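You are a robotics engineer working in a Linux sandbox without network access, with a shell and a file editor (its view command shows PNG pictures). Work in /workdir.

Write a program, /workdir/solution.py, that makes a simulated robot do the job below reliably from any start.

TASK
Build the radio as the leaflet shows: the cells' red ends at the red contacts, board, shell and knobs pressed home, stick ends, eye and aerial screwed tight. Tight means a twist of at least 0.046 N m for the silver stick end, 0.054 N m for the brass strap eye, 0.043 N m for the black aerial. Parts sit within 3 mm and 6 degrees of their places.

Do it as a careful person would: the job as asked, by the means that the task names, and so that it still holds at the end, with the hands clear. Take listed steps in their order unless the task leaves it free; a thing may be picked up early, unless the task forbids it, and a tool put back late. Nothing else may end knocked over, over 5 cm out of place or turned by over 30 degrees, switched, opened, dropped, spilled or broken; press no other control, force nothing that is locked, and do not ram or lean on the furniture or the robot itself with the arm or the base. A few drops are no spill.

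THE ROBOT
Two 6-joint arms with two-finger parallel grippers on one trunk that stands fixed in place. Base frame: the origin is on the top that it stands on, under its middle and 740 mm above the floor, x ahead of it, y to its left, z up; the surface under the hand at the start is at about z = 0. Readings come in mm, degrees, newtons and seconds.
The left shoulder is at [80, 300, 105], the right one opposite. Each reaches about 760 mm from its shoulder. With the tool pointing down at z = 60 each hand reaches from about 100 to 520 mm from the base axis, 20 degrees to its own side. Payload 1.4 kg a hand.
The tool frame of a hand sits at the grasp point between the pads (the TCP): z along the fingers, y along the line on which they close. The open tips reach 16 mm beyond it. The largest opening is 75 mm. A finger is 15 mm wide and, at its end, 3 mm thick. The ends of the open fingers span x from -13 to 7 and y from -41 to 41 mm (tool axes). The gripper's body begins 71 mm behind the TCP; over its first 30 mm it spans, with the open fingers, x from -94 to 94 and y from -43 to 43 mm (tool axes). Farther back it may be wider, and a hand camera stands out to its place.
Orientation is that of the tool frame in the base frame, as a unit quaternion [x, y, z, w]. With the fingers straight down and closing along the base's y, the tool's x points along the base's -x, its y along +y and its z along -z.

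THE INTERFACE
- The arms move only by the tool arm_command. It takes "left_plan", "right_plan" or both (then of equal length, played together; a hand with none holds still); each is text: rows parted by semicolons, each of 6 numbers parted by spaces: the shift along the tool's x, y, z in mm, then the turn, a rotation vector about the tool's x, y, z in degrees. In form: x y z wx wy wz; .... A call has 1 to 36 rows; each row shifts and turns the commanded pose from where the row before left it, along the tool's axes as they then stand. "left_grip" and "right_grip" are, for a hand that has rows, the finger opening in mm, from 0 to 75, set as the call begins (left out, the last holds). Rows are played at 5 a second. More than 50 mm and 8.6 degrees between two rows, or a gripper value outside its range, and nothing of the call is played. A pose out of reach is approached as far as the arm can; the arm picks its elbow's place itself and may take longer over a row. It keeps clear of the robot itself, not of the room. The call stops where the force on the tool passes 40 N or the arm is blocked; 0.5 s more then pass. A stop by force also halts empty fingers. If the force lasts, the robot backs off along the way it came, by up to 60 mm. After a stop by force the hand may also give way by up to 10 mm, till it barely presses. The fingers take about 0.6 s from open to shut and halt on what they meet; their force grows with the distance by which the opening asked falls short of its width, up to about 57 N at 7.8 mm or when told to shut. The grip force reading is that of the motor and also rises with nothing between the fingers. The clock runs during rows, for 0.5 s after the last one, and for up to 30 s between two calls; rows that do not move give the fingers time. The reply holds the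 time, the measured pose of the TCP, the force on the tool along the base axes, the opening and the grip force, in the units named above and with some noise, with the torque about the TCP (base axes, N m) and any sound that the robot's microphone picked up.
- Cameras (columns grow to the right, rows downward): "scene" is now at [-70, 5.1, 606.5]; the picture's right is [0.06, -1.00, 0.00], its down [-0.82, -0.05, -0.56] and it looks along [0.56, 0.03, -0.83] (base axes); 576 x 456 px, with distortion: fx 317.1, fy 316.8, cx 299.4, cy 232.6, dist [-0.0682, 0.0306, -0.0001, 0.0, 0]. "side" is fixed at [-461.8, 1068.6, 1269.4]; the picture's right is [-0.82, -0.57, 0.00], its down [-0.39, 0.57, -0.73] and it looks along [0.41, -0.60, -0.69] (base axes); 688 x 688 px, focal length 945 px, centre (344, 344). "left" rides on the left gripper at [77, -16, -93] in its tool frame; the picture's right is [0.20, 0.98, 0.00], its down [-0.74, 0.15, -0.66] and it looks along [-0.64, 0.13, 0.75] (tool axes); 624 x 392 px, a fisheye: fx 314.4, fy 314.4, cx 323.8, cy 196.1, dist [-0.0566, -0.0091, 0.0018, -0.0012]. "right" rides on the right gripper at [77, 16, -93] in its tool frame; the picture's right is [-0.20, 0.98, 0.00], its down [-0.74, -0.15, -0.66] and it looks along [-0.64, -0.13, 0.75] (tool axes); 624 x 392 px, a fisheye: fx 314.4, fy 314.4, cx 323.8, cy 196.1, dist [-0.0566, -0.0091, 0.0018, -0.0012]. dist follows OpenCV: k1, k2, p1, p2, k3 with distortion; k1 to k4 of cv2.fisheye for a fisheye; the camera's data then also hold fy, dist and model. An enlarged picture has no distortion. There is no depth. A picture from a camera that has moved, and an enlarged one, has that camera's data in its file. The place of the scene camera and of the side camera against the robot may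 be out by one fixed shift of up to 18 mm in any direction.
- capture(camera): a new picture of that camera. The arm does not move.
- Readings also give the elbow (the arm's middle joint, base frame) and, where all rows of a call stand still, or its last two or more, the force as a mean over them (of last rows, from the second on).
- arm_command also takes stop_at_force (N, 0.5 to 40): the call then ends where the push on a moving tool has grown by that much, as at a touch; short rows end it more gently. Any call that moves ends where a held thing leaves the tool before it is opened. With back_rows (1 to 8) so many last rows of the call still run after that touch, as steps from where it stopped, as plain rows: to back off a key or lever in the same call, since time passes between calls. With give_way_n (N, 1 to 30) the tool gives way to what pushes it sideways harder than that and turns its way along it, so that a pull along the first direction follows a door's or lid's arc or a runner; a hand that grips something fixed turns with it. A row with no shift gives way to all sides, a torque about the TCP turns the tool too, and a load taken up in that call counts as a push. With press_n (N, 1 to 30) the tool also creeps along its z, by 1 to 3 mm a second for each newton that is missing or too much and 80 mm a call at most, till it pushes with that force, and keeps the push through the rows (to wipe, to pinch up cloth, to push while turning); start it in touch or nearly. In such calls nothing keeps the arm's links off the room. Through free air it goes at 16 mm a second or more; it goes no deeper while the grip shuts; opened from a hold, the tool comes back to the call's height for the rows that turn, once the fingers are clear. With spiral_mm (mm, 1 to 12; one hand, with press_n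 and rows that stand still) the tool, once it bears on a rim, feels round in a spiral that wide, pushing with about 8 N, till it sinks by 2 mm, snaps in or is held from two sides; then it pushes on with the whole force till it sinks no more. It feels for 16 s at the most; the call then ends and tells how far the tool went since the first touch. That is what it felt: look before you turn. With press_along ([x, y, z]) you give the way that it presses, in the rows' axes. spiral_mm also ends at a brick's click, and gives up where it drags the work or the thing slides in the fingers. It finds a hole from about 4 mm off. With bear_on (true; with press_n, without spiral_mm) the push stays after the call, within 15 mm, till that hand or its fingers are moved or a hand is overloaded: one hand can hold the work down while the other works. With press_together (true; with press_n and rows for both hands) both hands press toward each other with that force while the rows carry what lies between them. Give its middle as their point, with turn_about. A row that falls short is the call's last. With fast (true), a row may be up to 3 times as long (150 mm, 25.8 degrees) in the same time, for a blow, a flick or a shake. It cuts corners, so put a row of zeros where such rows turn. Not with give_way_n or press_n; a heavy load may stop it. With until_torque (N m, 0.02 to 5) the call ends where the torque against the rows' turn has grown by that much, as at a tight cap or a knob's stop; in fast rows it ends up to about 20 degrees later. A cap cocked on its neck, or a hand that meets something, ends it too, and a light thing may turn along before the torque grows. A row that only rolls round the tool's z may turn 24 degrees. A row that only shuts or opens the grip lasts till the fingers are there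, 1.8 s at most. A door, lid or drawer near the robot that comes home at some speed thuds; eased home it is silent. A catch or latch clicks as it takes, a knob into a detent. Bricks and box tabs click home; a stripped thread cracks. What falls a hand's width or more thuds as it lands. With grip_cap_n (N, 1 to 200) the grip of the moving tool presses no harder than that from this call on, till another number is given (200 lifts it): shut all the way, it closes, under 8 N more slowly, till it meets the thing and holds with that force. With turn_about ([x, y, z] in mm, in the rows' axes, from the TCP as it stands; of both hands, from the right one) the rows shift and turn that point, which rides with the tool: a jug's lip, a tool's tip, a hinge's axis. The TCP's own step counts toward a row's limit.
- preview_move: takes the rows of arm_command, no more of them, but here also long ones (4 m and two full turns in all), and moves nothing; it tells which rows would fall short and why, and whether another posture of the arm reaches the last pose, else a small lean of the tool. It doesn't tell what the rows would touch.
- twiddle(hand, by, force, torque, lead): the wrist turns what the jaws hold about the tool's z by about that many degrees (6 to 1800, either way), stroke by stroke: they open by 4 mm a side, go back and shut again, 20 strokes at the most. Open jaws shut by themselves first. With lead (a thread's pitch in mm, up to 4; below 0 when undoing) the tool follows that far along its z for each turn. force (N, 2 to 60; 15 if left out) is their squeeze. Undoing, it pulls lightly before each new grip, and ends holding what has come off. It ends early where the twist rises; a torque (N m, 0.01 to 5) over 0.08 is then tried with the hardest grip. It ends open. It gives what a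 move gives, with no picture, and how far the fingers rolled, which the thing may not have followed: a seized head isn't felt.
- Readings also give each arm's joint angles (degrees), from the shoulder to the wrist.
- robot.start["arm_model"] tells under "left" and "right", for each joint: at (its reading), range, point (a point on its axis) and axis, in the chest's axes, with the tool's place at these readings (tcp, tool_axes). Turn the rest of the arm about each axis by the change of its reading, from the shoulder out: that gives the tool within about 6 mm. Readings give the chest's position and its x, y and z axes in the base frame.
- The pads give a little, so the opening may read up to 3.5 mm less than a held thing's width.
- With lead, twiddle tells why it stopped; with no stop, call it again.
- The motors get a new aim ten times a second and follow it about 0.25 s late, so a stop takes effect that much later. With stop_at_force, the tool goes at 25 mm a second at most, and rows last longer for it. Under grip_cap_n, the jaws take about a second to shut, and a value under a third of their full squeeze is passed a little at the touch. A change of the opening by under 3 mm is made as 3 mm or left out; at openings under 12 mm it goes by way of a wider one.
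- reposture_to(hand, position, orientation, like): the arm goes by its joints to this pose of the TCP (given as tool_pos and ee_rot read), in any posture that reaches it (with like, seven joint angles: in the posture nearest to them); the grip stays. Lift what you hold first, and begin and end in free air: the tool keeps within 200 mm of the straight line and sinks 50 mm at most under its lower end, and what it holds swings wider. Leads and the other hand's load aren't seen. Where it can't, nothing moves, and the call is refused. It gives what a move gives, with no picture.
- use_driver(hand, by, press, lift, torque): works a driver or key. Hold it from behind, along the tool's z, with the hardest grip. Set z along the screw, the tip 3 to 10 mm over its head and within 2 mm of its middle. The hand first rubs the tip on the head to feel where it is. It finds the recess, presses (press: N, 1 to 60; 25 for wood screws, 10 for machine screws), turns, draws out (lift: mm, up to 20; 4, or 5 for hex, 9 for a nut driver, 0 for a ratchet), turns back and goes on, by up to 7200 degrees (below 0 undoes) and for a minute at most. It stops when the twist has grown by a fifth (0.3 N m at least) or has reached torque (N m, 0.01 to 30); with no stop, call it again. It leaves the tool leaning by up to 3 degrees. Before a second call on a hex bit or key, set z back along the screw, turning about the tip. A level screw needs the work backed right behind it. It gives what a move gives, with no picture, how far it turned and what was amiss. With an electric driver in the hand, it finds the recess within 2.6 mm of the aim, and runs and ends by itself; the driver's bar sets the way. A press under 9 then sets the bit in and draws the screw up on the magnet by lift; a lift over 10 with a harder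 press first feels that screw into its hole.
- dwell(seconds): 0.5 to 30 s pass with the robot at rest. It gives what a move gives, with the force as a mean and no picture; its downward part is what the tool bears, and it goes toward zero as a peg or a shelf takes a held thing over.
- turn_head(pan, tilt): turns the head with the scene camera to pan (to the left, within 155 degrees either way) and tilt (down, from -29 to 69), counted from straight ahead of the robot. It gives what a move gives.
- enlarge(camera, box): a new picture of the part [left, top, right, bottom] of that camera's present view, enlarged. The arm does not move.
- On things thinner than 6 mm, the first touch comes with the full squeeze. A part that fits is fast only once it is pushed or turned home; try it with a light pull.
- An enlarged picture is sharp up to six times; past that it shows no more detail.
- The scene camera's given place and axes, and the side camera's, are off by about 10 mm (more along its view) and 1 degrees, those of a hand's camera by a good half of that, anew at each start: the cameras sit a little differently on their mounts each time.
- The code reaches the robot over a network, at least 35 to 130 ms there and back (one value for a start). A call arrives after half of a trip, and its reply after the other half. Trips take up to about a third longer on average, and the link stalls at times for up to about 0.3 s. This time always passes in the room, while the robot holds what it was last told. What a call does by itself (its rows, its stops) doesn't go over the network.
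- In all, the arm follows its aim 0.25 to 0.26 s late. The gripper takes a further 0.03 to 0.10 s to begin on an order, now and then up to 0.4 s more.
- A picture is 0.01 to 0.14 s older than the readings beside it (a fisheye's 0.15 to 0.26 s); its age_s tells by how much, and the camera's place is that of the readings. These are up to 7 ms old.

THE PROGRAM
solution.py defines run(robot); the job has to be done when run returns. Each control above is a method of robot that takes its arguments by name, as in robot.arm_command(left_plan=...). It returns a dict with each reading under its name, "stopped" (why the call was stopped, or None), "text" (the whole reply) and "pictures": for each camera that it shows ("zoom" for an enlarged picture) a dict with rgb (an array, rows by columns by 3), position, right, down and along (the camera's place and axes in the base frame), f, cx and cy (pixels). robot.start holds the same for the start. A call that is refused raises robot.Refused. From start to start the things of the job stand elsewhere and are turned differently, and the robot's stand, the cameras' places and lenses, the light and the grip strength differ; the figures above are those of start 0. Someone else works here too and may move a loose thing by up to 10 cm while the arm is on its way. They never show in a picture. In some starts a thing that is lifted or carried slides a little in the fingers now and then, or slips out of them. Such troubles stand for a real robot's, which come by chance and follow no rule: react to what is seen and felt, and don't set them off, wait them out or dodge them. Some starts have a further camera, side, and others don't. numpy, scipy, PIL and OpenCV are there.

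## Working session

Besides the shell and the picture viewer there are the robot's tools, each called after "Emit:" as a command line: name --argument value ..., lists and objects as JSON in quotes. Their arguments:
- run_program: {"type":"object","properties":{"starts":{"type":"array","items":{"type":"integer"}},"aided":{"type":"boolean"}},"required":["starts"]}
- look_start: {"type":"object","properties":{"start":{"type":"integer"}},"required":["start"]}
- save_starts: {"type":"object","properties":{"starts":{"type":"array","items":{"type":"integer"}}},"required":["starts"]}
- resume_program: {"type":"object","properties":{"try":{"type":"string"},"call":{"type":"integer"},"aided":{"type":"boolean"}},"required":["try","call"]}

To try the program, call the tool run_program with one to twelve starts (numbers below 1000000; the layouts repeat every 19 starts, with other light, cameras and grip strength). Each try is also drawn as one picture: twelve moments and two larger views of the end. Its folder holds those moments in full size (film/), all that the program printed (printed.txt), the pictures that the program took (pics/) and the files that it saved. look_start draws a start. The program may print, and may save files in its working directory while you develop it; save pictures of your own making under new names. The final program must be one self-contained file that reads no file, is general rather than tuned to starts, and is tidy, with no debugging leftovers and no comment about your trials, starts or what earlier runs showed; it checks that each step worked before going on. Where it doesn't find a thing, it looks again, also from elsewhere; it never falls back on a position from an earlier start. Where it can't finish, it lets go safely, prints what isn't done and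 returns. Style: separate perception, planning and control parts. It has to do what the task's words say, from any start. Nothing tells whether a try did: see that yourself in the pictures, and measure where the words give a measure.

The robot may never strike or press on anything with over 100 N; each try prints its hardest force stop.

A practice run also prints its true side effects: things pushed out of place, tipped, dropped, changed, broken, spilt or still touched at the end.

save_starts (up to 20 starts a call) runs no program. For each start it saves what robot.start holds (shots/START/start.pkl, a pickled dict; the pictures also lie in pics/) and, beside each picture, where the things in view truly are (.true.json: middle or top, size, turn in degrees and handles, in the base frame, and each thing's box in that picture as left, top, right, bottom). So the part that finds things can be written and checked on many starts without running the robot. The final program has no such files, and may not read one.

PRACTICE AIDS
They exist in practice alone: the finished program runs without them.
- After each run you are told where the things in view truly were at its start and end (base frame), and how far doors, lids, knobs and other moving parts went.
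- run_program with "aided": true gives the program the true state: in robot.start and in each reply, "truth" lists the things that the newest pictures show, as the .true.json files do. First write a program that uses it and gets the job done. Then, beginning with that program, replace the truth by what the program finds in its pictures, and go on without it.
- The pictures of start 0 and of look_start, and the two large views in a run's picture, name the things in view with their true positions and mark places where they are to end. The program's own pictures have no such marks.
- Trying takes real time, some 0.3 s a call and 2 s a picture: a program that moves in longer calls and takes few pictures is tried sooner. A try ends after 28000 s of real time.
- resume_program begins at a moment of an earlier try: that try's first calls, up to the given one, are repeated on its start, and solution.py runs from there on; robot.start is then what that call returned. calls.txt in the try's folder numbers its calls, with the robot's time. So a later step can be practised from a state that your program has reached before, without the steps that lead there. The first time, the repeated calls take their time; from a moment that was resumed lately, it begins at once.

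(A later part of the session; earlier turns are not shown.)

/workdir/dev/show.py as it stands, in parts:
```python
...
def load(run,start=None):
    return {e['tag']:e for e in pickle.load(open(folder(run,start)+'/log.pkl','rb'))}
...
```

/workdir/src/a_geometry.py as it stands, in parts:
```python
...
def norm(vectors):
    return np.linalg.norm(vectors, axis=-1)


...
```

```bash
cd /workdir; export PYTHONPATH=$PYTHONPATH:/workdir/dev; cat > tmp/w7.py <<'EOF'
import sys,glob,pickle,numpy as np
for run in sorted(glob.glob(sys.argv[1]+'*')):
    seen={}; print('==',run)
    for f in sorted(glob.glob(run+'/keep/*.pkl')):
        d=pickle.load(open(f,'rb')); held=d.get('kind') if d['tag']=='held' else None
        for t in d['truth'] or []:
            n=t['name']; c=np.array(t['centre']); 
            if n in seen:
                c0,n0,h=seen[n]
                if held and held in n: h=True
                if np.linalg.norm(c-c0)>2.5 and not h: print(n,c0,n0,'->',c,d['n'])
                seen[n]=(c,d['n'],h)
            else: seen[n]=(c,d['n'],bool(held and held in n))
        if held:
            for n in seen:
                if held in n: seen[n]=seen[n][:2]+(True,)
EOF
python tmp/w7.py runs/023
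```

```text
== runs/023_start77
yellow cell [155.  31.   9.] 3 -> [300. -10.  17.] 3
orange switch [ 347. -175.   32.] 3 -> [ 359. -113.   32.] 3
silver stick end [ 405. -140.   14.] 3 -> [ 336. -212.   14.] 3
black knob [212. 252.  16.] 3 -> [280. 282.  16.] 3
yellow cell [300. -10.  17.] 3 -> [155.  31.   9.] 4
yellow cell [155.  31.   9.] 4 -> [300. -10.  17.] 4
orange switch [ 359. -113.   32.] 3 -> [ 347. -175.   32.] 4
orange switch [ 347. -175.   32.] 4 -> [ 359. -113.   32.] 4
silver stick end [ 336. -212.   14.] 3 -> [ 405. -140.   14.] 4
black knob [280. 282.  16.] 3 -> [212. 252.  16.] 4
silver stick end [ 405. -140.   14.] 4 -> [ 336. -212.   14.] 4
black knob [212. 252.  16.] 4 -> [280. 282.  16.] 4
yellow cell [300. -10.  17.] 4 -> [155.  31.   9.] 27
yellow cell [155.  31.   9.] 27 -> [300. -10.  17.] 27
orange switch [ 359. -113.   32.] 4 -> [ 347. -175.   32.] 27
orange switch [ 347. -175.   32.] 27 -> [ 359. -113.   32.] 27
silver stick end [ 336. -212.   14.] 4 -> [ 405. -140.   14.] 27
black knob [280. 282.  16.] 4 -> [212. 252.  16.] 27
silver stick end [ 405. -140.   14.] 27 -> [ 336. -212.   14.] 27
black knob [212. 252.  16.] 27 -> [280. 282.  16.] 27
yellow cell [300. -10.  17.] 27 -> [155.  31.   9.] 27
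yellow cell [155.  31.   9.] 27 -> [300. -10.  17.] 27
orange switch [ 359. -113.   32.] 27 -> [ 347. -175.   32.] 27
orange switch [ 347. -175.   32.] 27 -> [ 359. -113.   32.] 27
silver stick end [ 336. -212.   14.] 27 -> [ 405. -140.   14.] 27
black knob [280. 282.  16.] 27 -> [212. 252.  16.] 27
silver stick end [ 405. -140.   14.] 27 -> [ 336. -212.   14.] 27
black knob [212. 252.  16.] 27 -> [280. 282.  16.] 27
yellow cell [300. -10.  17.] 27 -> [155.  31.   9.] 29
yellow cell [155.  31.   9.] 29 -> [300. -10.  17.] 29
orange switch [ 359. -113.   32.] 27 -> [ 347. -175.   32.] 29
orange switch [ 347. -175.   32.] 29 -> [ 359. -113.   32.] 29
silver stick end [ 336. -212.   14.] 27 -> [ 405. -140.   14.] 29
black knob [280. 282.  16.] 27 -> [212. 252.  16.] 29
silver stick end [ 405. -140.   14.] 29 -> [ 336. -212.   14.] 29
black knob [212. 252.  16.] 29 -> [280. 282.  16.] 29
yellow cell [300. -10.  17.] 29 -> [155.  31.   9.] 31
yellow cell [155.  31.   9.] 31 -> [300. -10.  17.] 31
orange switch [ 359. -113.   32.] 29 -> [ 347. -175.   32.] 31
orange switch [ 347. -175.   32.] 31 -> [ 359. -113.   32.] 31
silver stick end [ 336. -212.   14.] 29 -> [ 405. -140.   14.] 31
black knob [280. 282.  16.] 29 -> [212. 252.  16.] 31
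silver stick end [ 405. -140.   14.] 31 -> [ 336. -212.   14.] 31
black knob [212. 252.  16.] 31 -> [280. 282.  16.] 31
yellow cell [300. -10.  17.] 31 -> [155.  31.   9.] 33
yellow cell [155.  31.   9.] 33 -> [300. -10.  17.] 33
orange switch [ 359. -113.   32.] 31 -> [ 347. -175.   32.] 33
orange switch [ 347. -175.   32.] 33 -> [ 359. -113.   32.] 33
silver stick end [ 336. -212.   14.] 31 -> [ 405. -140.   14.] 33
black knob [280. 282.  16.] 31 -> [212. 252.  16.] 33
silver stick end [ 405. -140.   14.] 33 -> [ 336. -212.   14.] 33
black knob [212. 252.  16.] 33 -> [280. 282.  16.] 33
yellow cell [300. -10.  17.] 33 -> [155.  31.   9.] 35
yellow cell [155.  31.   9.] 35 -> [300. -10.  17.] 35
orange switch [ 359. -113.   32.] 33 -> [ 347. -175.   32.] 35
orange switch [ 347. -175.   32.] 35 -> [ 359. -113.   32.] 35
silver stick end [ 336. -212.   14.] 33 -> [ 405. -140.   14.] 35
black knob [280. 282.  16.] 33 -> [212. 252.  16.] 35
silver stick end [ 405. -140.   14.] 35 -> [ 336. -212.   14.] 35
black knob [212. 252.  16.] 35 -> [280. 282.  16.] 35
yellow cell [300. -10.  17.] 35 -> [155.  31.   9.] 37
yellow cell [155.  31.   9.] 37 -> [300. -10.  17.] 37
orange switch [ 359. -113.   32.] 35 -> [ 347. -175.   32.] 37
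orange switch [ 347. -175.   32.] 37 -> [ 359. -113.   32.] 37
silver stick end [ 336. -212.   14.] 35 -> [ 405. -140.   14.] 37
black knob [280. 282.  16.] 35 -> [212. 252.  16.] 37
silver stick end [ 405. -140.   14.] 37 -> [ 336. -212.   14.] 37
black knob [212. 252.  16.] 37 -> [280. 282.  16.] 37
yellow cell [300. -10.  17.] 37 -> [155.  31.   9.] 39
yellow cell [155.  31.   9.] 39 -> [300. -10.  17.] 39
orange switch [ 359. -113.   32.] 37 -> [ 347. -175.   32.] 39
orange switch [ 347. -175.   32.] 39 -> [ 359. -113.   32.] 39
silver stick end [ 336. -212.   14.] 37 -> [ 405. -140.   14.] 39
black knob [280. 282.  16.] 37 -> [212. 252.  16.] 39
silver stick end [ 405. -140.   14.] 39 -> [ 336. -212.   14.] 39
black knob [212. 252.  16.] 39 -> [280. 282.  16.] 39
yellow cell [300. -10.  17.] 39 -> [155.  31.   9.] 41
yellow cell [155.  31.   9.] 41 -> [300. -10.  17.] 41
orange switch [ 359. -113.   32.] 39 -> [ 347. -175.   32.] 41
orange switch [ 347. -175.   32.] 41 -> [ 359. -113.   32.] 41
silver stick end [ 336. -212.   14.] 39 -> [ 405. -140.   14.] 41
black knob [280. 282.  16.] 39 -> [212. 252.  16.] 41
silver stick end [ 405. -140.   14.] 41 -> [ 336. -212.   14.] 41
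black knob [212. 252.  16.] 41 -> [280. 282.  16.] 41
yellow cell [300. -10.  17.] 41 -> [155.  31.   9.] 50
yellow cell [155.  31.   9.] 50 -> [300. -10.  17.] 50
orange switch [ 359. -113.   32.] 41 -> [ 347. -175.   32.] 50
orange switch [ 347. -175.   32.] 50 -> [ 359. -113.   32.] 50
silver stick end [ 336. -212.   14.] 41 -> [ 405. -140.   14.] 50
black knob [280. 282.  16.] 41 -> [212. 252.  16.] 50
silver stick end [ 405. -140.   14.] 50 -> [ 336. -212.   14.] 50
black knob [212. 252.  16.] 50 -> [280. 282.  16.] 50
yellow cell [300. -10.  17.] 50 -> [155.  31.   9.] 50
yellow cell [155.  31.   9.] 50 -> [300. -10.  17.] 50
orange switch [ 359. -113.   32.] 50 -> [ 347. -175.   32.] 50
orange switch [ 347. -175.   32.] 50 -> [ 359. -113.   32.] 50
silver stick end [ 336. -212.   14.] 50 -> [ 405. -140.   14.] 50
black knob [280. 282.  16.] 50 -> [212. 252.  16.] 50
silver stick end [ 405. -140.   14.] 50 -> [ 336. -212.   14.] 50
black knob [212. 252.  16.] 50 -> [280. 282.  16.] 50
yellow cell [300. -10.  17.] 50 -> [155.  31.   9.] 52
yellow cell [155.  31.   9.] 52 -> [300. -10.  17.] 52
orange switch [ 359. -113.   32.] 50 -> [ 347. -175.   32.] 52
orange switch [ 347. -175.   32.] 52 -> [ 359. -113.   32.] 52
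silver stick end [ 336. -212.   14.] 50 -> [ 405. -140.   14.] 52
black knob [280. 282.  16.] 50 -> [212. 252.  16.] 52
silver stick end [ 405. -140.   14.] 52 -> [ 336. -212.   14.] 52
black knob [212. 252.  16.] 52 -> [280. 282.  16.] 52
yellow cell [300. -10.  17.] 52 -> [155.  31.   9.] 54
yellow cell [155.  31.   9.] 54 -> [300. -10.  17.] 54
orange switch [ 359. -113.   32.] 52 -> [ 347. -175.   32.] 54
orange switch [ 347. -175.   32.] 54 -> [ 359. -113.   32.] 54
silver stick end [ 336. -212.   14.] 52 -> [ 405. -140.   14.] 54
black knob [280. 282.  16.] 52 -> [212. 252.  16.] 54
silver stick end [ 405. -140.   14.] 54 -> [ 336. -212.   14.] 54
black knob [212. 252.  16.] 54 -> [280. 282.  16.] 54
yellow cell [300. -10.  17.] 54 -> [155.  31.   9.] 56
yellow cell [155.  31.   9.] 56 -> [300. -10.  17.] 56
orange switch [ 359. -113.   32.] 54 -> [ 347. -175.   32.] 56
orange switch [ 347. -175.   32.] 56 -> [ 359. -113.   32.] 56
silver stick end [ 336. -212.   14.] 54 -> [ 405. -140.   14.] 56
black knob [280. 282.  16.] 54 -> [212. 252.  16.] 56
silver stick end [ 405. -140.   14.] 56 -> [ 336. -212.   14.] 56
black knob [212. 252.  16.] 56 -> [280. 282.  16.] 56
yellow cell [300. -10.  17.] 56 -> [155.  31.   9.] 58
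yellow cell [155.  31.   9.] 58 -> [300. -10.  17.] 58
orange switch [ 359. -113.   32.] 56 -> [ 347. -175.   32.] 58
orange switch [ 347. -175.   32.] 58 -> [ 359. -113.   32.] 58
silver stick end [ 336. -212.   14.] 56 -> [ 405. -140.   14.] 58
black knob [280. 282.  16.] 56 -> [212. 252.  16.] 58
silver stick end [ 405. -140.   14.] 58 -> [ 336. -212.   14.] 58
black knob [212. 252.  16.] 58 -> [280. 282.  16.] 58
yellow cell [300. -10.  17.] 58 -> [155.  31.   9.] 60
yellow cell [155.  31.   9.] 60 -> [300. -10.  17.] 60
orange switch [ 359. -113.   32.] 58 -> [ 347. -175.   32.] 60
orange switch [ 347. -175.   32.] 60 -> [ 359. -113.   32.] 60
silver stick end [ 336. -212.   14.] 58 -> [ 405. -140.   14.] 60
black knob [280. 282.  16.] 58 -> [212. 252.  16.] 60
silver stick end [ 405. -140.   14.] 60 -> [ 336. -212.   14.] 60
black knob [212. 252.  16.] 60 -> [280. 282.  16.] 60
yellow cell [300. -10.  17.] 60 -> [155.  31.   9.] 62
yellow cell [155.  31.   9.] 62 -> [300. -10.  17.] 62
orange switch [ 359. -113.   32.] 60 -> [ 347. -175.   32.] 62
orange switch [ 347. -175.   32.] 62 -> [ 359. -113.   32.] 62
silver stick end [ 336. -212.   14.] 60 -> [ 405. -140.   14.] 62
black knob [280. 282.  16.] 60 -> [212. 252.  16.] 62
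silver stick end [ 405. -140.   14.] 62 -> [ 336. -212.   14.] 62
black knob [212. 252.  16.] 62 -> [280. 282.  16.] 62
yellow cell [300. -10.  17.] 62 -> [155.  31.   9.] 64
yellow cell [155.  31.   9.] 64 -> [300. -10.  17.] 64
orange switch [ 359. -113.   32.] 62 -> [ 347. -175.   32.] 64
orange switch [ 347. -175.   32.] 64 -> [ 359. -113.   32.] 64
silver stick end [ 336. -212.   14.] 62 -> [ 405. -140.   14.] 64
black knob [280. 282.  16.] 62 -> [212. 252.  16.] 64
silver stick end [ 405. -140.   14.] 64 -> [ 336. -212.   14.] 64
black knob [212. 252.  16.] 64 -> [280. 282.  16.] 64
yellow cell [300. -10.  17.] 64 -> [155.  31.   9.] 124
yellow cell [155.  31.   9.] 124 -> [300. -10.  17.] 124
orange switch [ 359. -113.   32.] 64 -> [ 347. -175.   32.] 124
orange switch [ 347. -175.   32.] 124 -> [ 359. -113.   32.] 124
silver stick end [ 336. -212.   14.] 64 -> [ 405. -140.   14.] 124
black knob [280. 282.  16.] 64 -> [212. 252.  16.] 124
silver stick end [ 405. -140.   14.] 124 -> [ 336. -212.   14.] 124
black knob [212. 252.  16.] 124 -> [280. 282.  16.] 124
yellow cell [300. -10.  17.] 124 -> [155.  31.   9.] 129
yellow cell [155.  31.   9.] 129 -> [300. -10.  17.] 129
orange switch [ 359. -113.   32.] 124 -> [ 347. -175.   32.] 129
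orange switch [ 347. -175.   32.] 129 -> [ 359. -113.   32.] 129
silver stick end [ 336. -212.   14.] 124 -> [ 404. -141.   14.] 129
black knob [280. 282.  16.] 124 -> [212. 252.  16.] 129
silver stick end [ 404. -141.   14.] 129 -> [ 336. -211.   14.] 129
black knob [212. 252.  16.] 129 -> [280. 282.  16.] 129
brass strap eye [379. 261.  16.] 124 -> [374. 261.  16.] 129
yellow cell [300. -10.  17.] 129 -> [155.  31.   9.] 132
yellow cell [155.  31.   9.] 132 -> [300. -10.  17.] 132
orange switch [ 359. -113.   32.] 129 -> [ 347. -175.   32.] 132
orange switch [ 347. -175.   32.] 132 -> [ 359. -113.   32.] 132
silver stick end [ 336. -211.   14.] 129 -> [ 404. -141.   14.] 132
black knob [280. 282.  16.] 129 -> [212. 252.  16.] 132
silver stick end [ 404. -141.   14.] 132 -> [ 336. -211.   14.] 132
black knob [212. 252.  16.] 132 -> [280. 282.  16.] 132
yellow cell [300. -10.  17.] 132 -> [155.  31.   9.] 139
yellow cell [155.  31.   9.] 139 -> [300. -10.  17.] 139
orange switch [ 359. -113.   32.] 132 -> [ 347. -175.   32.] 139
orange switch [ 347. -175.   32.] 139 -> [ 359. -113.   32.] 139
silver stick end [ 336. -211.   14.] 132 -> [ 404. -141.   14.] 139
black knob [280. 282.  16.] 132 -> [212. 252.  16.] 139
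silver stick end [ 404. -141.   14.] 139 -> [ 336. -211.   14.] 139
black knob [212. 252.  16.] 139 -> [280. 282.  16.] 139
yellow cell [300. -10.  17.] 139 -> [155.  31.   9.] 144
yellow cell [155.  31.   9.] 144 -> [300. -10.  17.] 144
orange switch [ 359. -113.   32.] 139 -> [ 347. -175.   32.] 144
orange switch [ 347. -175.   32.] 144 -> [ 359. -113.   32.] 144
silver stick end [ 336. -211.   14.] 139 -> [ 404. -141.   14.] 144
black knob [280. 282.  16.] 139 -> [212. 252.  16.] 144
silver stick end [ 404. -141.   14.] 144 -> [ 336. -211.   14.] 144
black knob [212. 252.  16.] 144 -> [280. 282.  16.] 144
yellow cell [300. -10.  17.] 144 -> [155.  31.   9.] 147
yellow cell [155.  31.   9.] 147 -> [300. -10.  17.] 147
orange switch [ 359. -113.   32.] 144 -> [ 347. -175.   32.] 147
orange switch [ 347. -175.   32.] 147 -> [ 359. -113.   32.] 147
silver stick end [ 336. -211.   14.] 144 -> [ 404. -141.   14.] 147
black knob [280. 282.  16.] 144 -> [212. 252.  16.] 147
silver stick end [ 404. -141.   14.] 147 -> [ 336. -211.   14.] 147
black knob [212. 252.  16.] 147 -> [280. 282.  16.] 147
yellow cell [300. -10.  17.] 147 -> [155.  31.   9.] 149
yellow cell [155.  31.   9.] 149 -> [300. -10.  17.] 149
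orange switch [ 359. -113.   32.] 147 -> [ 347. -175.   32.] 149
orange switch [ 347. -175.   32.] 149 -> [ 359. -113.   32.] 149
silver stick end [ 336. -211.   14.] 147 -> [ 404. -141.   14.] 149
black knob [280. 282.  16.] 147 -> [212. 252.  16.] 149
silver stick end [ 404. -141.   14.] 149 -> [ 336. -211.   14.] 149
black knob [212. 252.  16.] 149 -> [280. 282.  16.] 149
yellow cell [300. -10.  17.] 149 -> [155.  31.   9.] 151
yellow cell [155.  31.   9.] 151 -> [300. -10.  17.] 151
orange switch [ 359. -113.   32.] 149 -> [ 347. -175.   32.] 151
orange switch [ 347. -175.   32.] 151 -> [ 359. -113.   32.] 151
silver stick end [ 336. -211.   14.] 149 -> [ 404. -141.   14.] 151
black knob [280. 282.  16.] 149 -> [212. 252.  16.] 151
silver stick end [ 404. -141.   14.] 151 -> [ 336. -211.   14.] 151
black knob [212. 252.  16.] 151 -> [280. 282.  16.] 151
yellow cell [300. -10.  17.] 151 -> [155.  31.   9.] 153
yellow cell [155.  31.   9.] 153 -> [300. -10.  17.] 153
orange switch [ 359. -113.   32.] 151 -> [ 347. -175.   32.] 153
orange switch [ 347. -175.   32.] 153 -> [ 359. -113.   32.] 153
silver stick end [ 336. -211.   14.] 151 -> [ 404. -141.   14.] 153
black knob [280. 282.  16.] 151 -> [212. 252.  16.] 153
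silver stick end [ 404. -141.   14.] 153 -> [ 336. -211.   14.] 153
black knob [212. 252.  16.] 153 -> [280. 282.  16.] 153
yellow cell [300. -10.  17.] 153 -> [155.  31.   9.] 160
yellow cell [155.  31.   9.] 160 -> [300. -10.  17.] 160
orange switch [ 359. -113.   32.] 153 -> [ 347. -175.   32.] 160
orange switch [ 347. -175.   32.] 160 -> [ 359. -113.   32.] 160
silver stick end [ 336. -211.   14.] 153 -> [ 404. -141.   14.] 160
black knob [280. 282.  16.] 153 -> [212. 252.  16.] 160
silver stick end [ 404. -141.   14.] 160 -> [ 336. -211.   14.] 160
black knob [212. 252.  16.] 160 -> [280. 282.  16.] 160
yellow cell [300. -10.  17.] 160 -> [155.  31.   9.] 162
yellow cell [155.  31.   9.] 162 -> [300. -10.  17.] 162
orange switch [ 359. -113.   32.] 160 -> [ 347. -175.   32.] 162
orange switch [ 347. -175.   32.] 162 -> [ 359. -113.   32.] 162
silver stick end [ 336. -211.   14.] 160 -> [ 404. -141.   14.] 162
black knob [280. 282.  16.] 160 -> [212. 252.  16.] 162
silver stick end [ 404. -141.   14.] 162 -> [ 336. -211.   14.] 162
black knob [212. 252.  16.] 162 -> [280. 282.  16.] 162
orange switch [ 359. -113.   32.] 162 -> [ 347. -175.   32.] 170
orange switch [ 347. -175.   32.] 170 -> [ 359. -113.   32.] 170
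silver stick end [ 336. -211.   14.] 162 -> [ 404. -141.   14.] 170
black knob [280. 282.  16.] 162 -> [212. 252.  16.] 170
silver stick end [ 404. -141.   14.] 170 -> [ 336. -211.   14.] 170
< truncated lines 252-7935 >
....   14.] 132
black knob [298. 313.  16.] 125 -> [196. 242.   8.] 132
silver stick end [ 363. -142.   14.] 132 -> [ 351. -255.   14.] 132
black knob [196. 242.   8.] 132 -> [298. 313.  16.] 132
orange switch [ 419. -181.   32.] 132 -> [ 260. -185.   32.] 138
orange switch [ 260. -185.   32.] 138 -> [ 419. -181.   32.] 138
silver stick end [ 351. -255.   14.] 132 -> [ 363. -142.   14.] 138
black knob [298. 313.  16.] 132 -> [196. 242.   8.] 138
silver stick end [ 363. -142.   14.] 138 -> [ 351. -255.   14.] 138
black knob [196. 242.   8.] 138 -> [298. 313.  16.] 138
orange switch [ 419. -181.   32.] 138 -> [ 260. -185.   32.] 141
orange switch [ 260. -185.   32.] 141 -> [ 419. -181.   32.] 141
silver stick end [ 351. -255.   14.] 138 -> [ 363. -142.   14.] 141
black knob [298. 313.  16.] 138 -> [196. 242.   8.] 141
silver stick end [ 363. -142.   14.] 141 -> [ 351. -255.   14.] 141
black knob [196. 242.   8.] 141 -> [298. 313.  16.] 141
orange switch [ 419. -181.   32.] 141 -> [ 260. -185.   32.] 143
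orange switch [ 260. -185.   32.] 143 -> [ 419. -181.   32.] 143
silver stick end [ 351. -255.   14.] 141 -> [ 363. -142.   14.] 143
black knob [298. 313.  16.] 141 -> [196. 242.   8.] 143
silver stick end [ 363. -142.   14.] 143 -> [ 351. -255.   14.] 143
black knob [196. 242.   8.] 143 -> [298. 313.  16.] 143
orange switch [ 419. -181.   32.] 143 -> [ 260. -185.   32.] 147
orange switch [ 260. -185.   32.] 147 -> [ 419. -181.   32.] 147
silver stick end [ 351. -255.   14.] 143 -> [ 363. -142.   14.] 147
black knob [298. 313.  16.] 143 -> [196. 242.   8.] 147
silver stick end [ 363. -142.   14.] 147 -> [ 351. -255.   14.] 147
black knob [196. 242.   8.] 147 -> [298. 313.  16.] 147
orange switch [ 419. -181.   32.] 147 -> [ 260. -185.   32.] 150
orange switch [ 260. -185.   32.] 150 -> [ 419. -181.   32.] 150
silver stick end [ 351. -255.   14.] 147 -> [ 363. -142.   14.] 150
black knob [298. 313.  16.] 147 -> [196. 242.   8.] 150
silver stick end [ 363. -142.   14.] 150 -> [ 351. -255.   14.] 150
black knob [196. 242.   8.] 150 -> [298. 313.  16.] 150
orange switch [ 419. -181.   32.] 150 -> [ 260. -185.   32.] 154
orange switch [ 260. -185.   32.] 154 -> [ 419. -181.   32.] 154
silver stick end [ 351. -255.   14.] 150 -> [ 363. -142.   14.] 154
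black knob [298. 313.  16.] 150 -> [196. 242.   8.] 154
silver stick end [ 363. -142.   14.] 154 -> [ 351. -255.   14.] 154
black knob [196. 242.   8.] 154 -> [298. 313.  16.] 154
orange switch [ 419. -181.   32.] 154 -> [ 260. -185.   32.] 156
orange switch [ 260. -185.   32.] 156 -> [ 419. -181.   32.] 156
silver stick end [ 351. -255.   14.] 154 -> [ 363. -142.   14.] 156
black knob [298. 313.  16.] 154 -> [196. 242.   8.] 156
silver stick end [ 363. -142.   14.] 156 -> [ 351. -255.   14.] 156
black knob [196. 242.   8.] 156 -> [298. 313.  16.] 156
orange switch [ 419. -181.   32.] 156 -> [ 260. -185.   32.] 158
orange switch [ 260. -185.   32.] 158 -> [ 419. -181.   32.] 158
silver stick end [ 351. -255.   14.] 156 -> [ 363. -142.   14.] 158
black knob [298. 313.  16.] 156 -> [196. 242.   8.] 158
silver stick end [ 363. -142.   14.] 158 -> [ 351. -255.   14.] 158
black knob [196. 242.   8.] 158 -> [298. 313.  16.] 158
orange switch [ 419. -181.   32.] 158 -> [ 260. -185.   32.] 161
orange switch [ 260. -185.   32.] 161 -> [ 419. -181.   32.] 161
silver stick end [ 351. -255.   14.] 158 -> [ 363. -142.   14.] 161
black knob [298. 313.  16.] 158 -> [196. 242.   8.] 161
silver stick end [ 363. -142.   14.] 161 -> [ 351. -255.   14.] 161
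black knob [196. 242.   8.] 161 -> [298. 313.  16.] 161
orange switch [ 419. -181.   32.] 161 -> [ 260. -185.   32.] 163
orange switch [ 260. -185.   32.] 163 -> [ 419. -181.   32.] 163
silver stick end [ 351. -255.   14.] 161 -> [ 363. -142.   14.] 163
black knob [298. 313.  16.] 161 -> [196. 242.   8.] 163
silver stick end [ 363. -142.   14.] 163 -> [ 351. -255.   14.] 163
black knob [196. 242.   8.] 163 -> [298. 313.  16.] 163
orange switch [ 419. -181.   32.] 163 -> [ 260. -185.   32.] 168
orange switch [ 260. -185.   32.] 168 -> [ 419. -181.   32.] 168
silver stick end [ 351. -255.   14.] 163 -> [ 363. -142.   14.] 168
black knob [298. 313.  16.] 163 -> [196. 242.   8.] 168
silver stick end [ 363. -142.   14.] 168 -> [ 351. -255.   14.] 168
black knob [196. 242.   8.] 168 -> [298. 313.  16.] 168
orange switch [ 419. -181.   32.] 168 -> [ 260. -185.   32.] 171
orange switch [ 260. -185.   32.] 171 -> [ 419. -181.   32.] 171
silver stick end [ 351. -255.   14.] 168 -> [ 363. -142.   14.] 171
black knob [298. 313.  16.] 168 -> [196. 242.   8.] 171
silver stick end [ 363. -142.   14.] 171 -> [ 351. -255.   14.] 171
black knob [196. 242.   8.] 171 -> [298. 313.  16.] 171
orange switch [ 419. -181.   32.] 171 -> [ 260. -185.   32.] 173
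orange switch [ 260. -185.   32.] 173 -> [ 419. -181.   32.] 173
silver stick end [ 351. -255.   14.] 171 -> [ 363. -142.   14.] 173
black knob [298. 313.  16.] 171 -> [196. 242.   8.] 173
silver stick end [ 363. -142.   14.] 173 -> [ 351. -255.   14.] 173
black knob [196. 242.   8.] 173 -> [298. 313.  16.] 173
orange switch [ 419. -181.   32.] 173 -> [ 260. -185.   32.] 177
orange switch [ 260. -185.   32.] 177 -> [ 419. -181.   32.] 177
silver stick end [ 351. -255.   14.] 173 -> [ 363. -142.   14.] 177
black knob [298. 313.  16.] 173 -> [196. 242.   8.] 177
silver stick end [ 363. -142.   14.] 177 -> [ 351. -255.   14.] 177
black knob [196. 242.   8.] 177 -> [298. 313.  16.] 177
orange switch [ 419. -181.   32.] 177 -> [ 260. -185.   32.] 181
orange switch [ 260. -185.   32.] 181 -> [ 419. -181.   32.] 181
silver stick end [ 351. -255.   14.] 177 -> [ 363. -142.   14.] 181
black knob [298. 313.  16.] 177 -> [196. 242.   8.] 181
silver stick end [ 363. -142.   14.] 181 -> [ 351. -255.   14.] 181
black knob [196. 242.   8.] 181 -> [298. 313.  16.] 181
orange switch [ 419. -181.   32.] 181 -> [ 260. -185.   32.] 183
orange switch [ 260. -185.   32.] 183 -> [ 419. -181.   32.] 183
silver stick end [ 351. -255.   14.] 181 -> [ 363. -142.   14.] 183
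black knob [298. 313.  16.] 181 -> [196. 242.   8.] 183
silver stick end [ 363. -142.   14.] 183 -> [ 351. -255.   14.] 183
black knob [196. 242.   8.] 183 -> [298. 313.  16.] 183
orange switch [ 419. -181.   32.] 183 -> [ 260. -185.   32.] 186
orange switch [ 260. -185.   32.] 186 -> [ 419. -181.   32.] 186
silver stick end [ 351. -255.   14.] 183 -> [ 363. -142.   14.] 186
black knob [298. 313.  16.] 183 -> [196. 242.   8.] 186
silver stick end [ 363. -142.   14.] 186 -> [ 351. -255.   14.] 186
black knob [196. 242.   8.] 186 -> [298. 313.  16.] 186
orange switch [ 419. -181.   32.] 186 -> [ 260. -185.   32.] 189
orange switch [ 260. -185.   32.] 189 -> [ 419. -181.   32.] 189
silver stick end [ 351. -255.   14.] 186 -> [ 363. -142.   14.] 189
black knob [298. 313.  16.] 186 -> [196. 242.   8.] 189
silver stick end [ 363. -142.   14.] 189 -> [ 351. -255.   14.] 189
black knob [196. 242.   8.] 189 -> [298. 313.  16.] 189
orange switch [ 419. -181.   32.] 189 -> [ 260. -185.   32.] 194
orange switch [ 260. -185.   32.] 194 -> [ 419. -181.   32.] 194
silver stick end [ 351. -255.   14.] 189 -> [ 363. -142.   14.] 194
black knob [298. 313.  16.] 189 -> [196. 242.   8.] 194
silver stick end [ 363. -142.   14.] 194 -> [ 351. -255.   14.] 194
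black knob [196. 242.   8.] 194 -> [298. 313.  16.] 194
orange switch [ 419. -181.   32.] 194 -> [ 260. -185.   32.] 197
orange switch [ 260. -185.   32.] 197 -> [ 419. -181.   32.] 197
silver stick end [ 351. -255.   14.] 194 -> [ 363. -142.   14.] 197
black knob [298. 313.  16.] 194 -> [196. 242.   8.] 197
silver stick end [ 363. -142.   14.] 197 -> [ 351. -255.   14.] 197
black knob [196. 242.   8.] 197 -> [298. 313.  16.] 197
orange switch [ 419. -181.   32.] 197 -> [ 260. -185.   32.] 204
orange switch [ 260. -185.   32.] 204 -> [ 419. -181.   32.] 204
silver stick end [ 351. -255.   14.] 197 -> [ 363. -142.   14.] 204
black knob [298. 313.  16.] 197 -> [196. 242.   8.] 204
silver stick end [ 363. -142.   14.] 204 -> [ 351. -255.   14.] 204
black knob [196. 242.   8.] 204 -> [298. 313.  16.] 204
orange switch [ 419. -181.   32.] 204 -> [ 260. -185.   32.] 210
orange switch [ 260. -185.   32.] 210 -> [ 419. -181.   32.] 210
silver stick end [ 351. -255.   14.] 204 -> [ 363. -142.   14.] 210
black knob [298. 313.  16.] 204 -> [196. 242.   8.] 210
silver stick end [ 363. -142.   14.] 210 -> [ 351. -255.   14.] 210
black knob [196. 242.   8.] 210 -> [298. 313.  16.] 210
orange switch [ 419. -181.   32.] 210 -> [ 260. -185.   32.] 213
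orange switch [ 260. -185.   32.] 213 -> [ 419. -181.   32.] 213
silver stick end [ 351. -255.   14.] 210 -> [ 363. -142.   14.] 213
black knob [298. 313.  16.] 210 -> [196. 242.   8.] 213
silver stick end [ 363. -142.   14.] 213 -> [ 351. -255.   14.] 213
black knob [196. 242.   8.] 213 -> [298. 313.  16.] 213
orange switch [ 419. -181.   32.] 213 -> [ 260. -185.   32.] 215
orange switch [ 260. -185.   32.] 215 -> [ 419. -181.   32.] 215
silver stick end [ 351. -255.   14.] 213 -> [ 363. -142.   14.] 215
black knob [298. 313.  16.] 213 -> [196. 242.   8.] 215
silver stick end [ 363. -142.   14.] 215 -> [ 351. -255.   14.] 215
black knob [196. 242.   8.] 215 -> [298. 313.  16.] 215
orange switch [ 419. -181.   32.] 215 -> [ 260. -185.   32.] 217
orange switch [ 260. -185.   32.] 217 -> [ 419. -181.   32.] 217
silver stick end [ 351. -255.   14.] 215 -> [ 363. -142.   14.] 217
black knob [298. 313.  16.] 215 -> [196. 242.   8.] 217
silver stick end [ 363. -142.   14.] 217 -> [ 351. -255.   14.] 217
black knob [196. 242.   8.] 217 -> [298. 313.  16.] 217
orange switch [ 419. -181.   32.] 217 -> [ 260. -185.   32.] 219
orange switch [ 260. -185.   32.] 219 -> [ 419. -181.   32.] 219
silver stick end [ 351. -255.   14.] 217 -> [ 363. -142.   14.] 219
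black knob [298. 313.  16.] 217 -> [196. 242.   8.] 219
silver stick end [ 363. -142.   14.] 219 -> [ 351. -255.   14.] 219
black knob [196. 242.   8.] 219 -> [298. 313.  16.] 219
orange switch [ 419. -181.   32.] 219 -> [ 260. -185.   32.] 222
orange switch [ 260. -185.   32.] 222 -> [ 419. -181.   32.] 222
silver stick end [ 351. -255.   14.] 219 -> [ 363. -142.   14.] 222
black knob [298. 313.  16.] 219 -> [196. 242.   8.] 222
silver stick end [ 363. -142.   14.] 222 -> [ 351. -255.   14.] 222
black knob [196. 242.   8.] 222 -> [298. 313.  16.] 222
orange switch [ 419. -181.   32.] 222 -> [ 260. -185.   32.] 226
orange switch [ 260. -185.   32.] 226 -> [ 419. -181.   32.] 226
silver stick end [ 351. -255.   14.] 222 -> [ 363. -142.   14.] 226
black knob [298. 313.  16.] 222 -> [196. 242.   8.] 226
silver stick end [ 363. -142.   14.] 226 -> [ 351. -255.   14.] 226
black knob [196. 242.   8.] 226 -> [298. 313.  16.] 226
orange switch [ 419. -181.   32.] 226 -> [ 260. -185.   32.] 231
orange switch [ 260. -185.   32.] 231 -> [ 419. -181.   32.] 231
silver stick end [ 351. -255.   14.] 226 -> [ 363. -142.   14.] 231
black knob [298. 313.  16.] 226 -> [196. 242.   8.] 231
silver stick end [ 363. -142.   14.] 231 -> [ 351. -255.   14.] 231
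black knob [196. 242.   8.] 231 -> [298. 313.  16.] 231
orange switch [ 419. -181.   32.] 231 -> [ 260. -185.   32.] 234
orange switch [ 260. -185.   32.] 234 -> [ 419. -181.   32.] 234
silver stick end [ 351. -255.   14.] 231 -> [ 363. -142.   14.] 234
black knob [298. 313.  16.] 231 -> [196. 242.   8.] 234
silver stick end [ 363. -142.   14.] 234 -> [ 351. -255.   14.] 234
black knob [196. 242.   8.] 234 -> [298. 313.  16.] 234
orange switch [ 419. -181.   32.] 234 -> [ 260. -185.   32.] 236
orange switch [ 260. -185.   32.] 236 -> [ 419. -181.   32.] 236
silver stick end [ 351. -255.   14.] 234 -> [ 363. -142.   14.] 236
black knob [298. 313.  16.] 234 -> [196. 242.   8.] 236
silver stick end [ 363. -142.   14.] 236 -> [ 351. -255.   14.] 236
black knob [196. 242.   8.] 236 -> [298. 313.  16.] 236
orange switch [ 419. -181.   32.] 236 -> [ 260. -185.   32.] 238
orange switch [ 260. -185.   32.] 238 -> [ 419. -181.   32.] 238
silver stick end [ 351. -255.   14.] 236 -> [ 363. -142.   14.] 238
black knob [298. 313.  16.] 236 -> [196. 242.   8.] 238
silver stick end [ 363. -142.   14.] 238 -> [ 351. -255.   14.] 238
black knob [196. 242.   8.] 238 -> [298. 313.  16.] 238
orange switch [ 419. -181.   32.] 238 -> [ 260. -185.   32.] 240
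orange switch [ 260. -185.   32.] 240 -> [ 419. -181.   32.] 240
silver stick end [ 351. -255.   14.] 238 -> [ 363. -142.   14.] 240
black knob [298. 313.  16.] 238 -> [196. 242.   8.] 240
silver stick end [ 363. -142.   14.] 240 -> [ 351. -255.   14.] 240
black knob [196. 242.   8.] 240 -> [298. 313.  16.] 240
orange switch [ 419. -181.   32.] 240 -> [ 260. -185.   32.] 244
orange switch [ 260. -185.   32.] 244 -> [ 419. -181.   32.] 244
silver stick end [ 351. -255.   14.] 240 -> [ 363. -142.   14.] 244
black knob [298. 313.  16.] 240 -> [196. 242.   8.] 244
silver stick end [ 363. -142.   14.] 244 -> [ 351. -255.   14.] 244
black knob [196. 242.   8.] 244 -> [298. 313.  16.] 244
orange switch [ 419. -181.   32.] 244 -> [ 260. -185.   32.] 248
orange switch [ 260. -185.   32.] 248 -> [ 419. -181.   32.] 248
silver stick end [ 351. -255.   14.] 244 -> [ 363. -142.   14.] 248
black knob [298. 313.  16.] 244 -> [196. 242.   8.] 248
silver stick end [ 363. -142.   14.] 248 -> [ 351. -255.   14.] 248
black knob [196. 242.   8.] 248 -> [298. 313.  16.] 248
orange switch [ 419. -181.   32.] 248 -> [ 260. -185.   32.] 250
orange switch [ 260. -185.   32.] 250 -> [ 419. -181.   32.] 250
silver stick end [ 351. -255.   14.] 248 -> [ 363. -142.   14.] 250
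black knob [298. 313.  16.] 248 -> [196. 242.   8.] 250
silver stick end [ 363. -142.   14.] 250 -> [ 351. -255.   14.] 250
black knob [196. 242.   8.] 250 -> [298. 313.  16.] 250
orange switch [ 419. -181.   32.] 250 -> [ 260. -185.   32.] 252
orange switch [ 260. -185.   32.] 252 -> [ 419. -181.   32.] 252
silver stick end [ 351. -255.   14.] 250 -> [ 363. -142.   14.] 252
black knob [298. 313.  16.] 250 -> [196. 242.   8.] 252
silver stick end [ 363. -142.   14.] 252 -> [ 351. -255.   14.] 252
black knob [196. 242.   8.] 252 -> [298. 313.  16.] 252
orange switch [ 419. -181.   32.] 252 -> [ 260. -185.   32.] 254
orange switch [ 260. -185.   32.] 254 -> [ 419. -181.   32.] 254
silver stick end [ 351. -255.   14.] 252 -> [ 363. -142.   14.] 254
black knob [298. 313.  16.] 252 -> [196. 242.   8.] 254
silver stick end [ 363. -142.   14.] 254 -> [ 351. -255.   14.] 254
black knob [196. 242.   8.] 254 -> [298. 313.  16.] 254
orange switch [ 419. -181.   32.] 254 -> [ 260. -185.   32.] 257
orange switch [ 260. -185.   32.] 257 -> [ 419. -181.   32.] 257
silver stick end [ 351. -255.   14.] 254 -> [ 363. -142.   14.] 257
black knob [298. 313.  16.] 254 -> [196. 242.   8.] 257
silver stick end [ 363. -142.   14.] 257 -> [ 351. -255.   14.] 257
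black knob [196. 242.   8.] 257 -> [298. 313.  16.] 257
```

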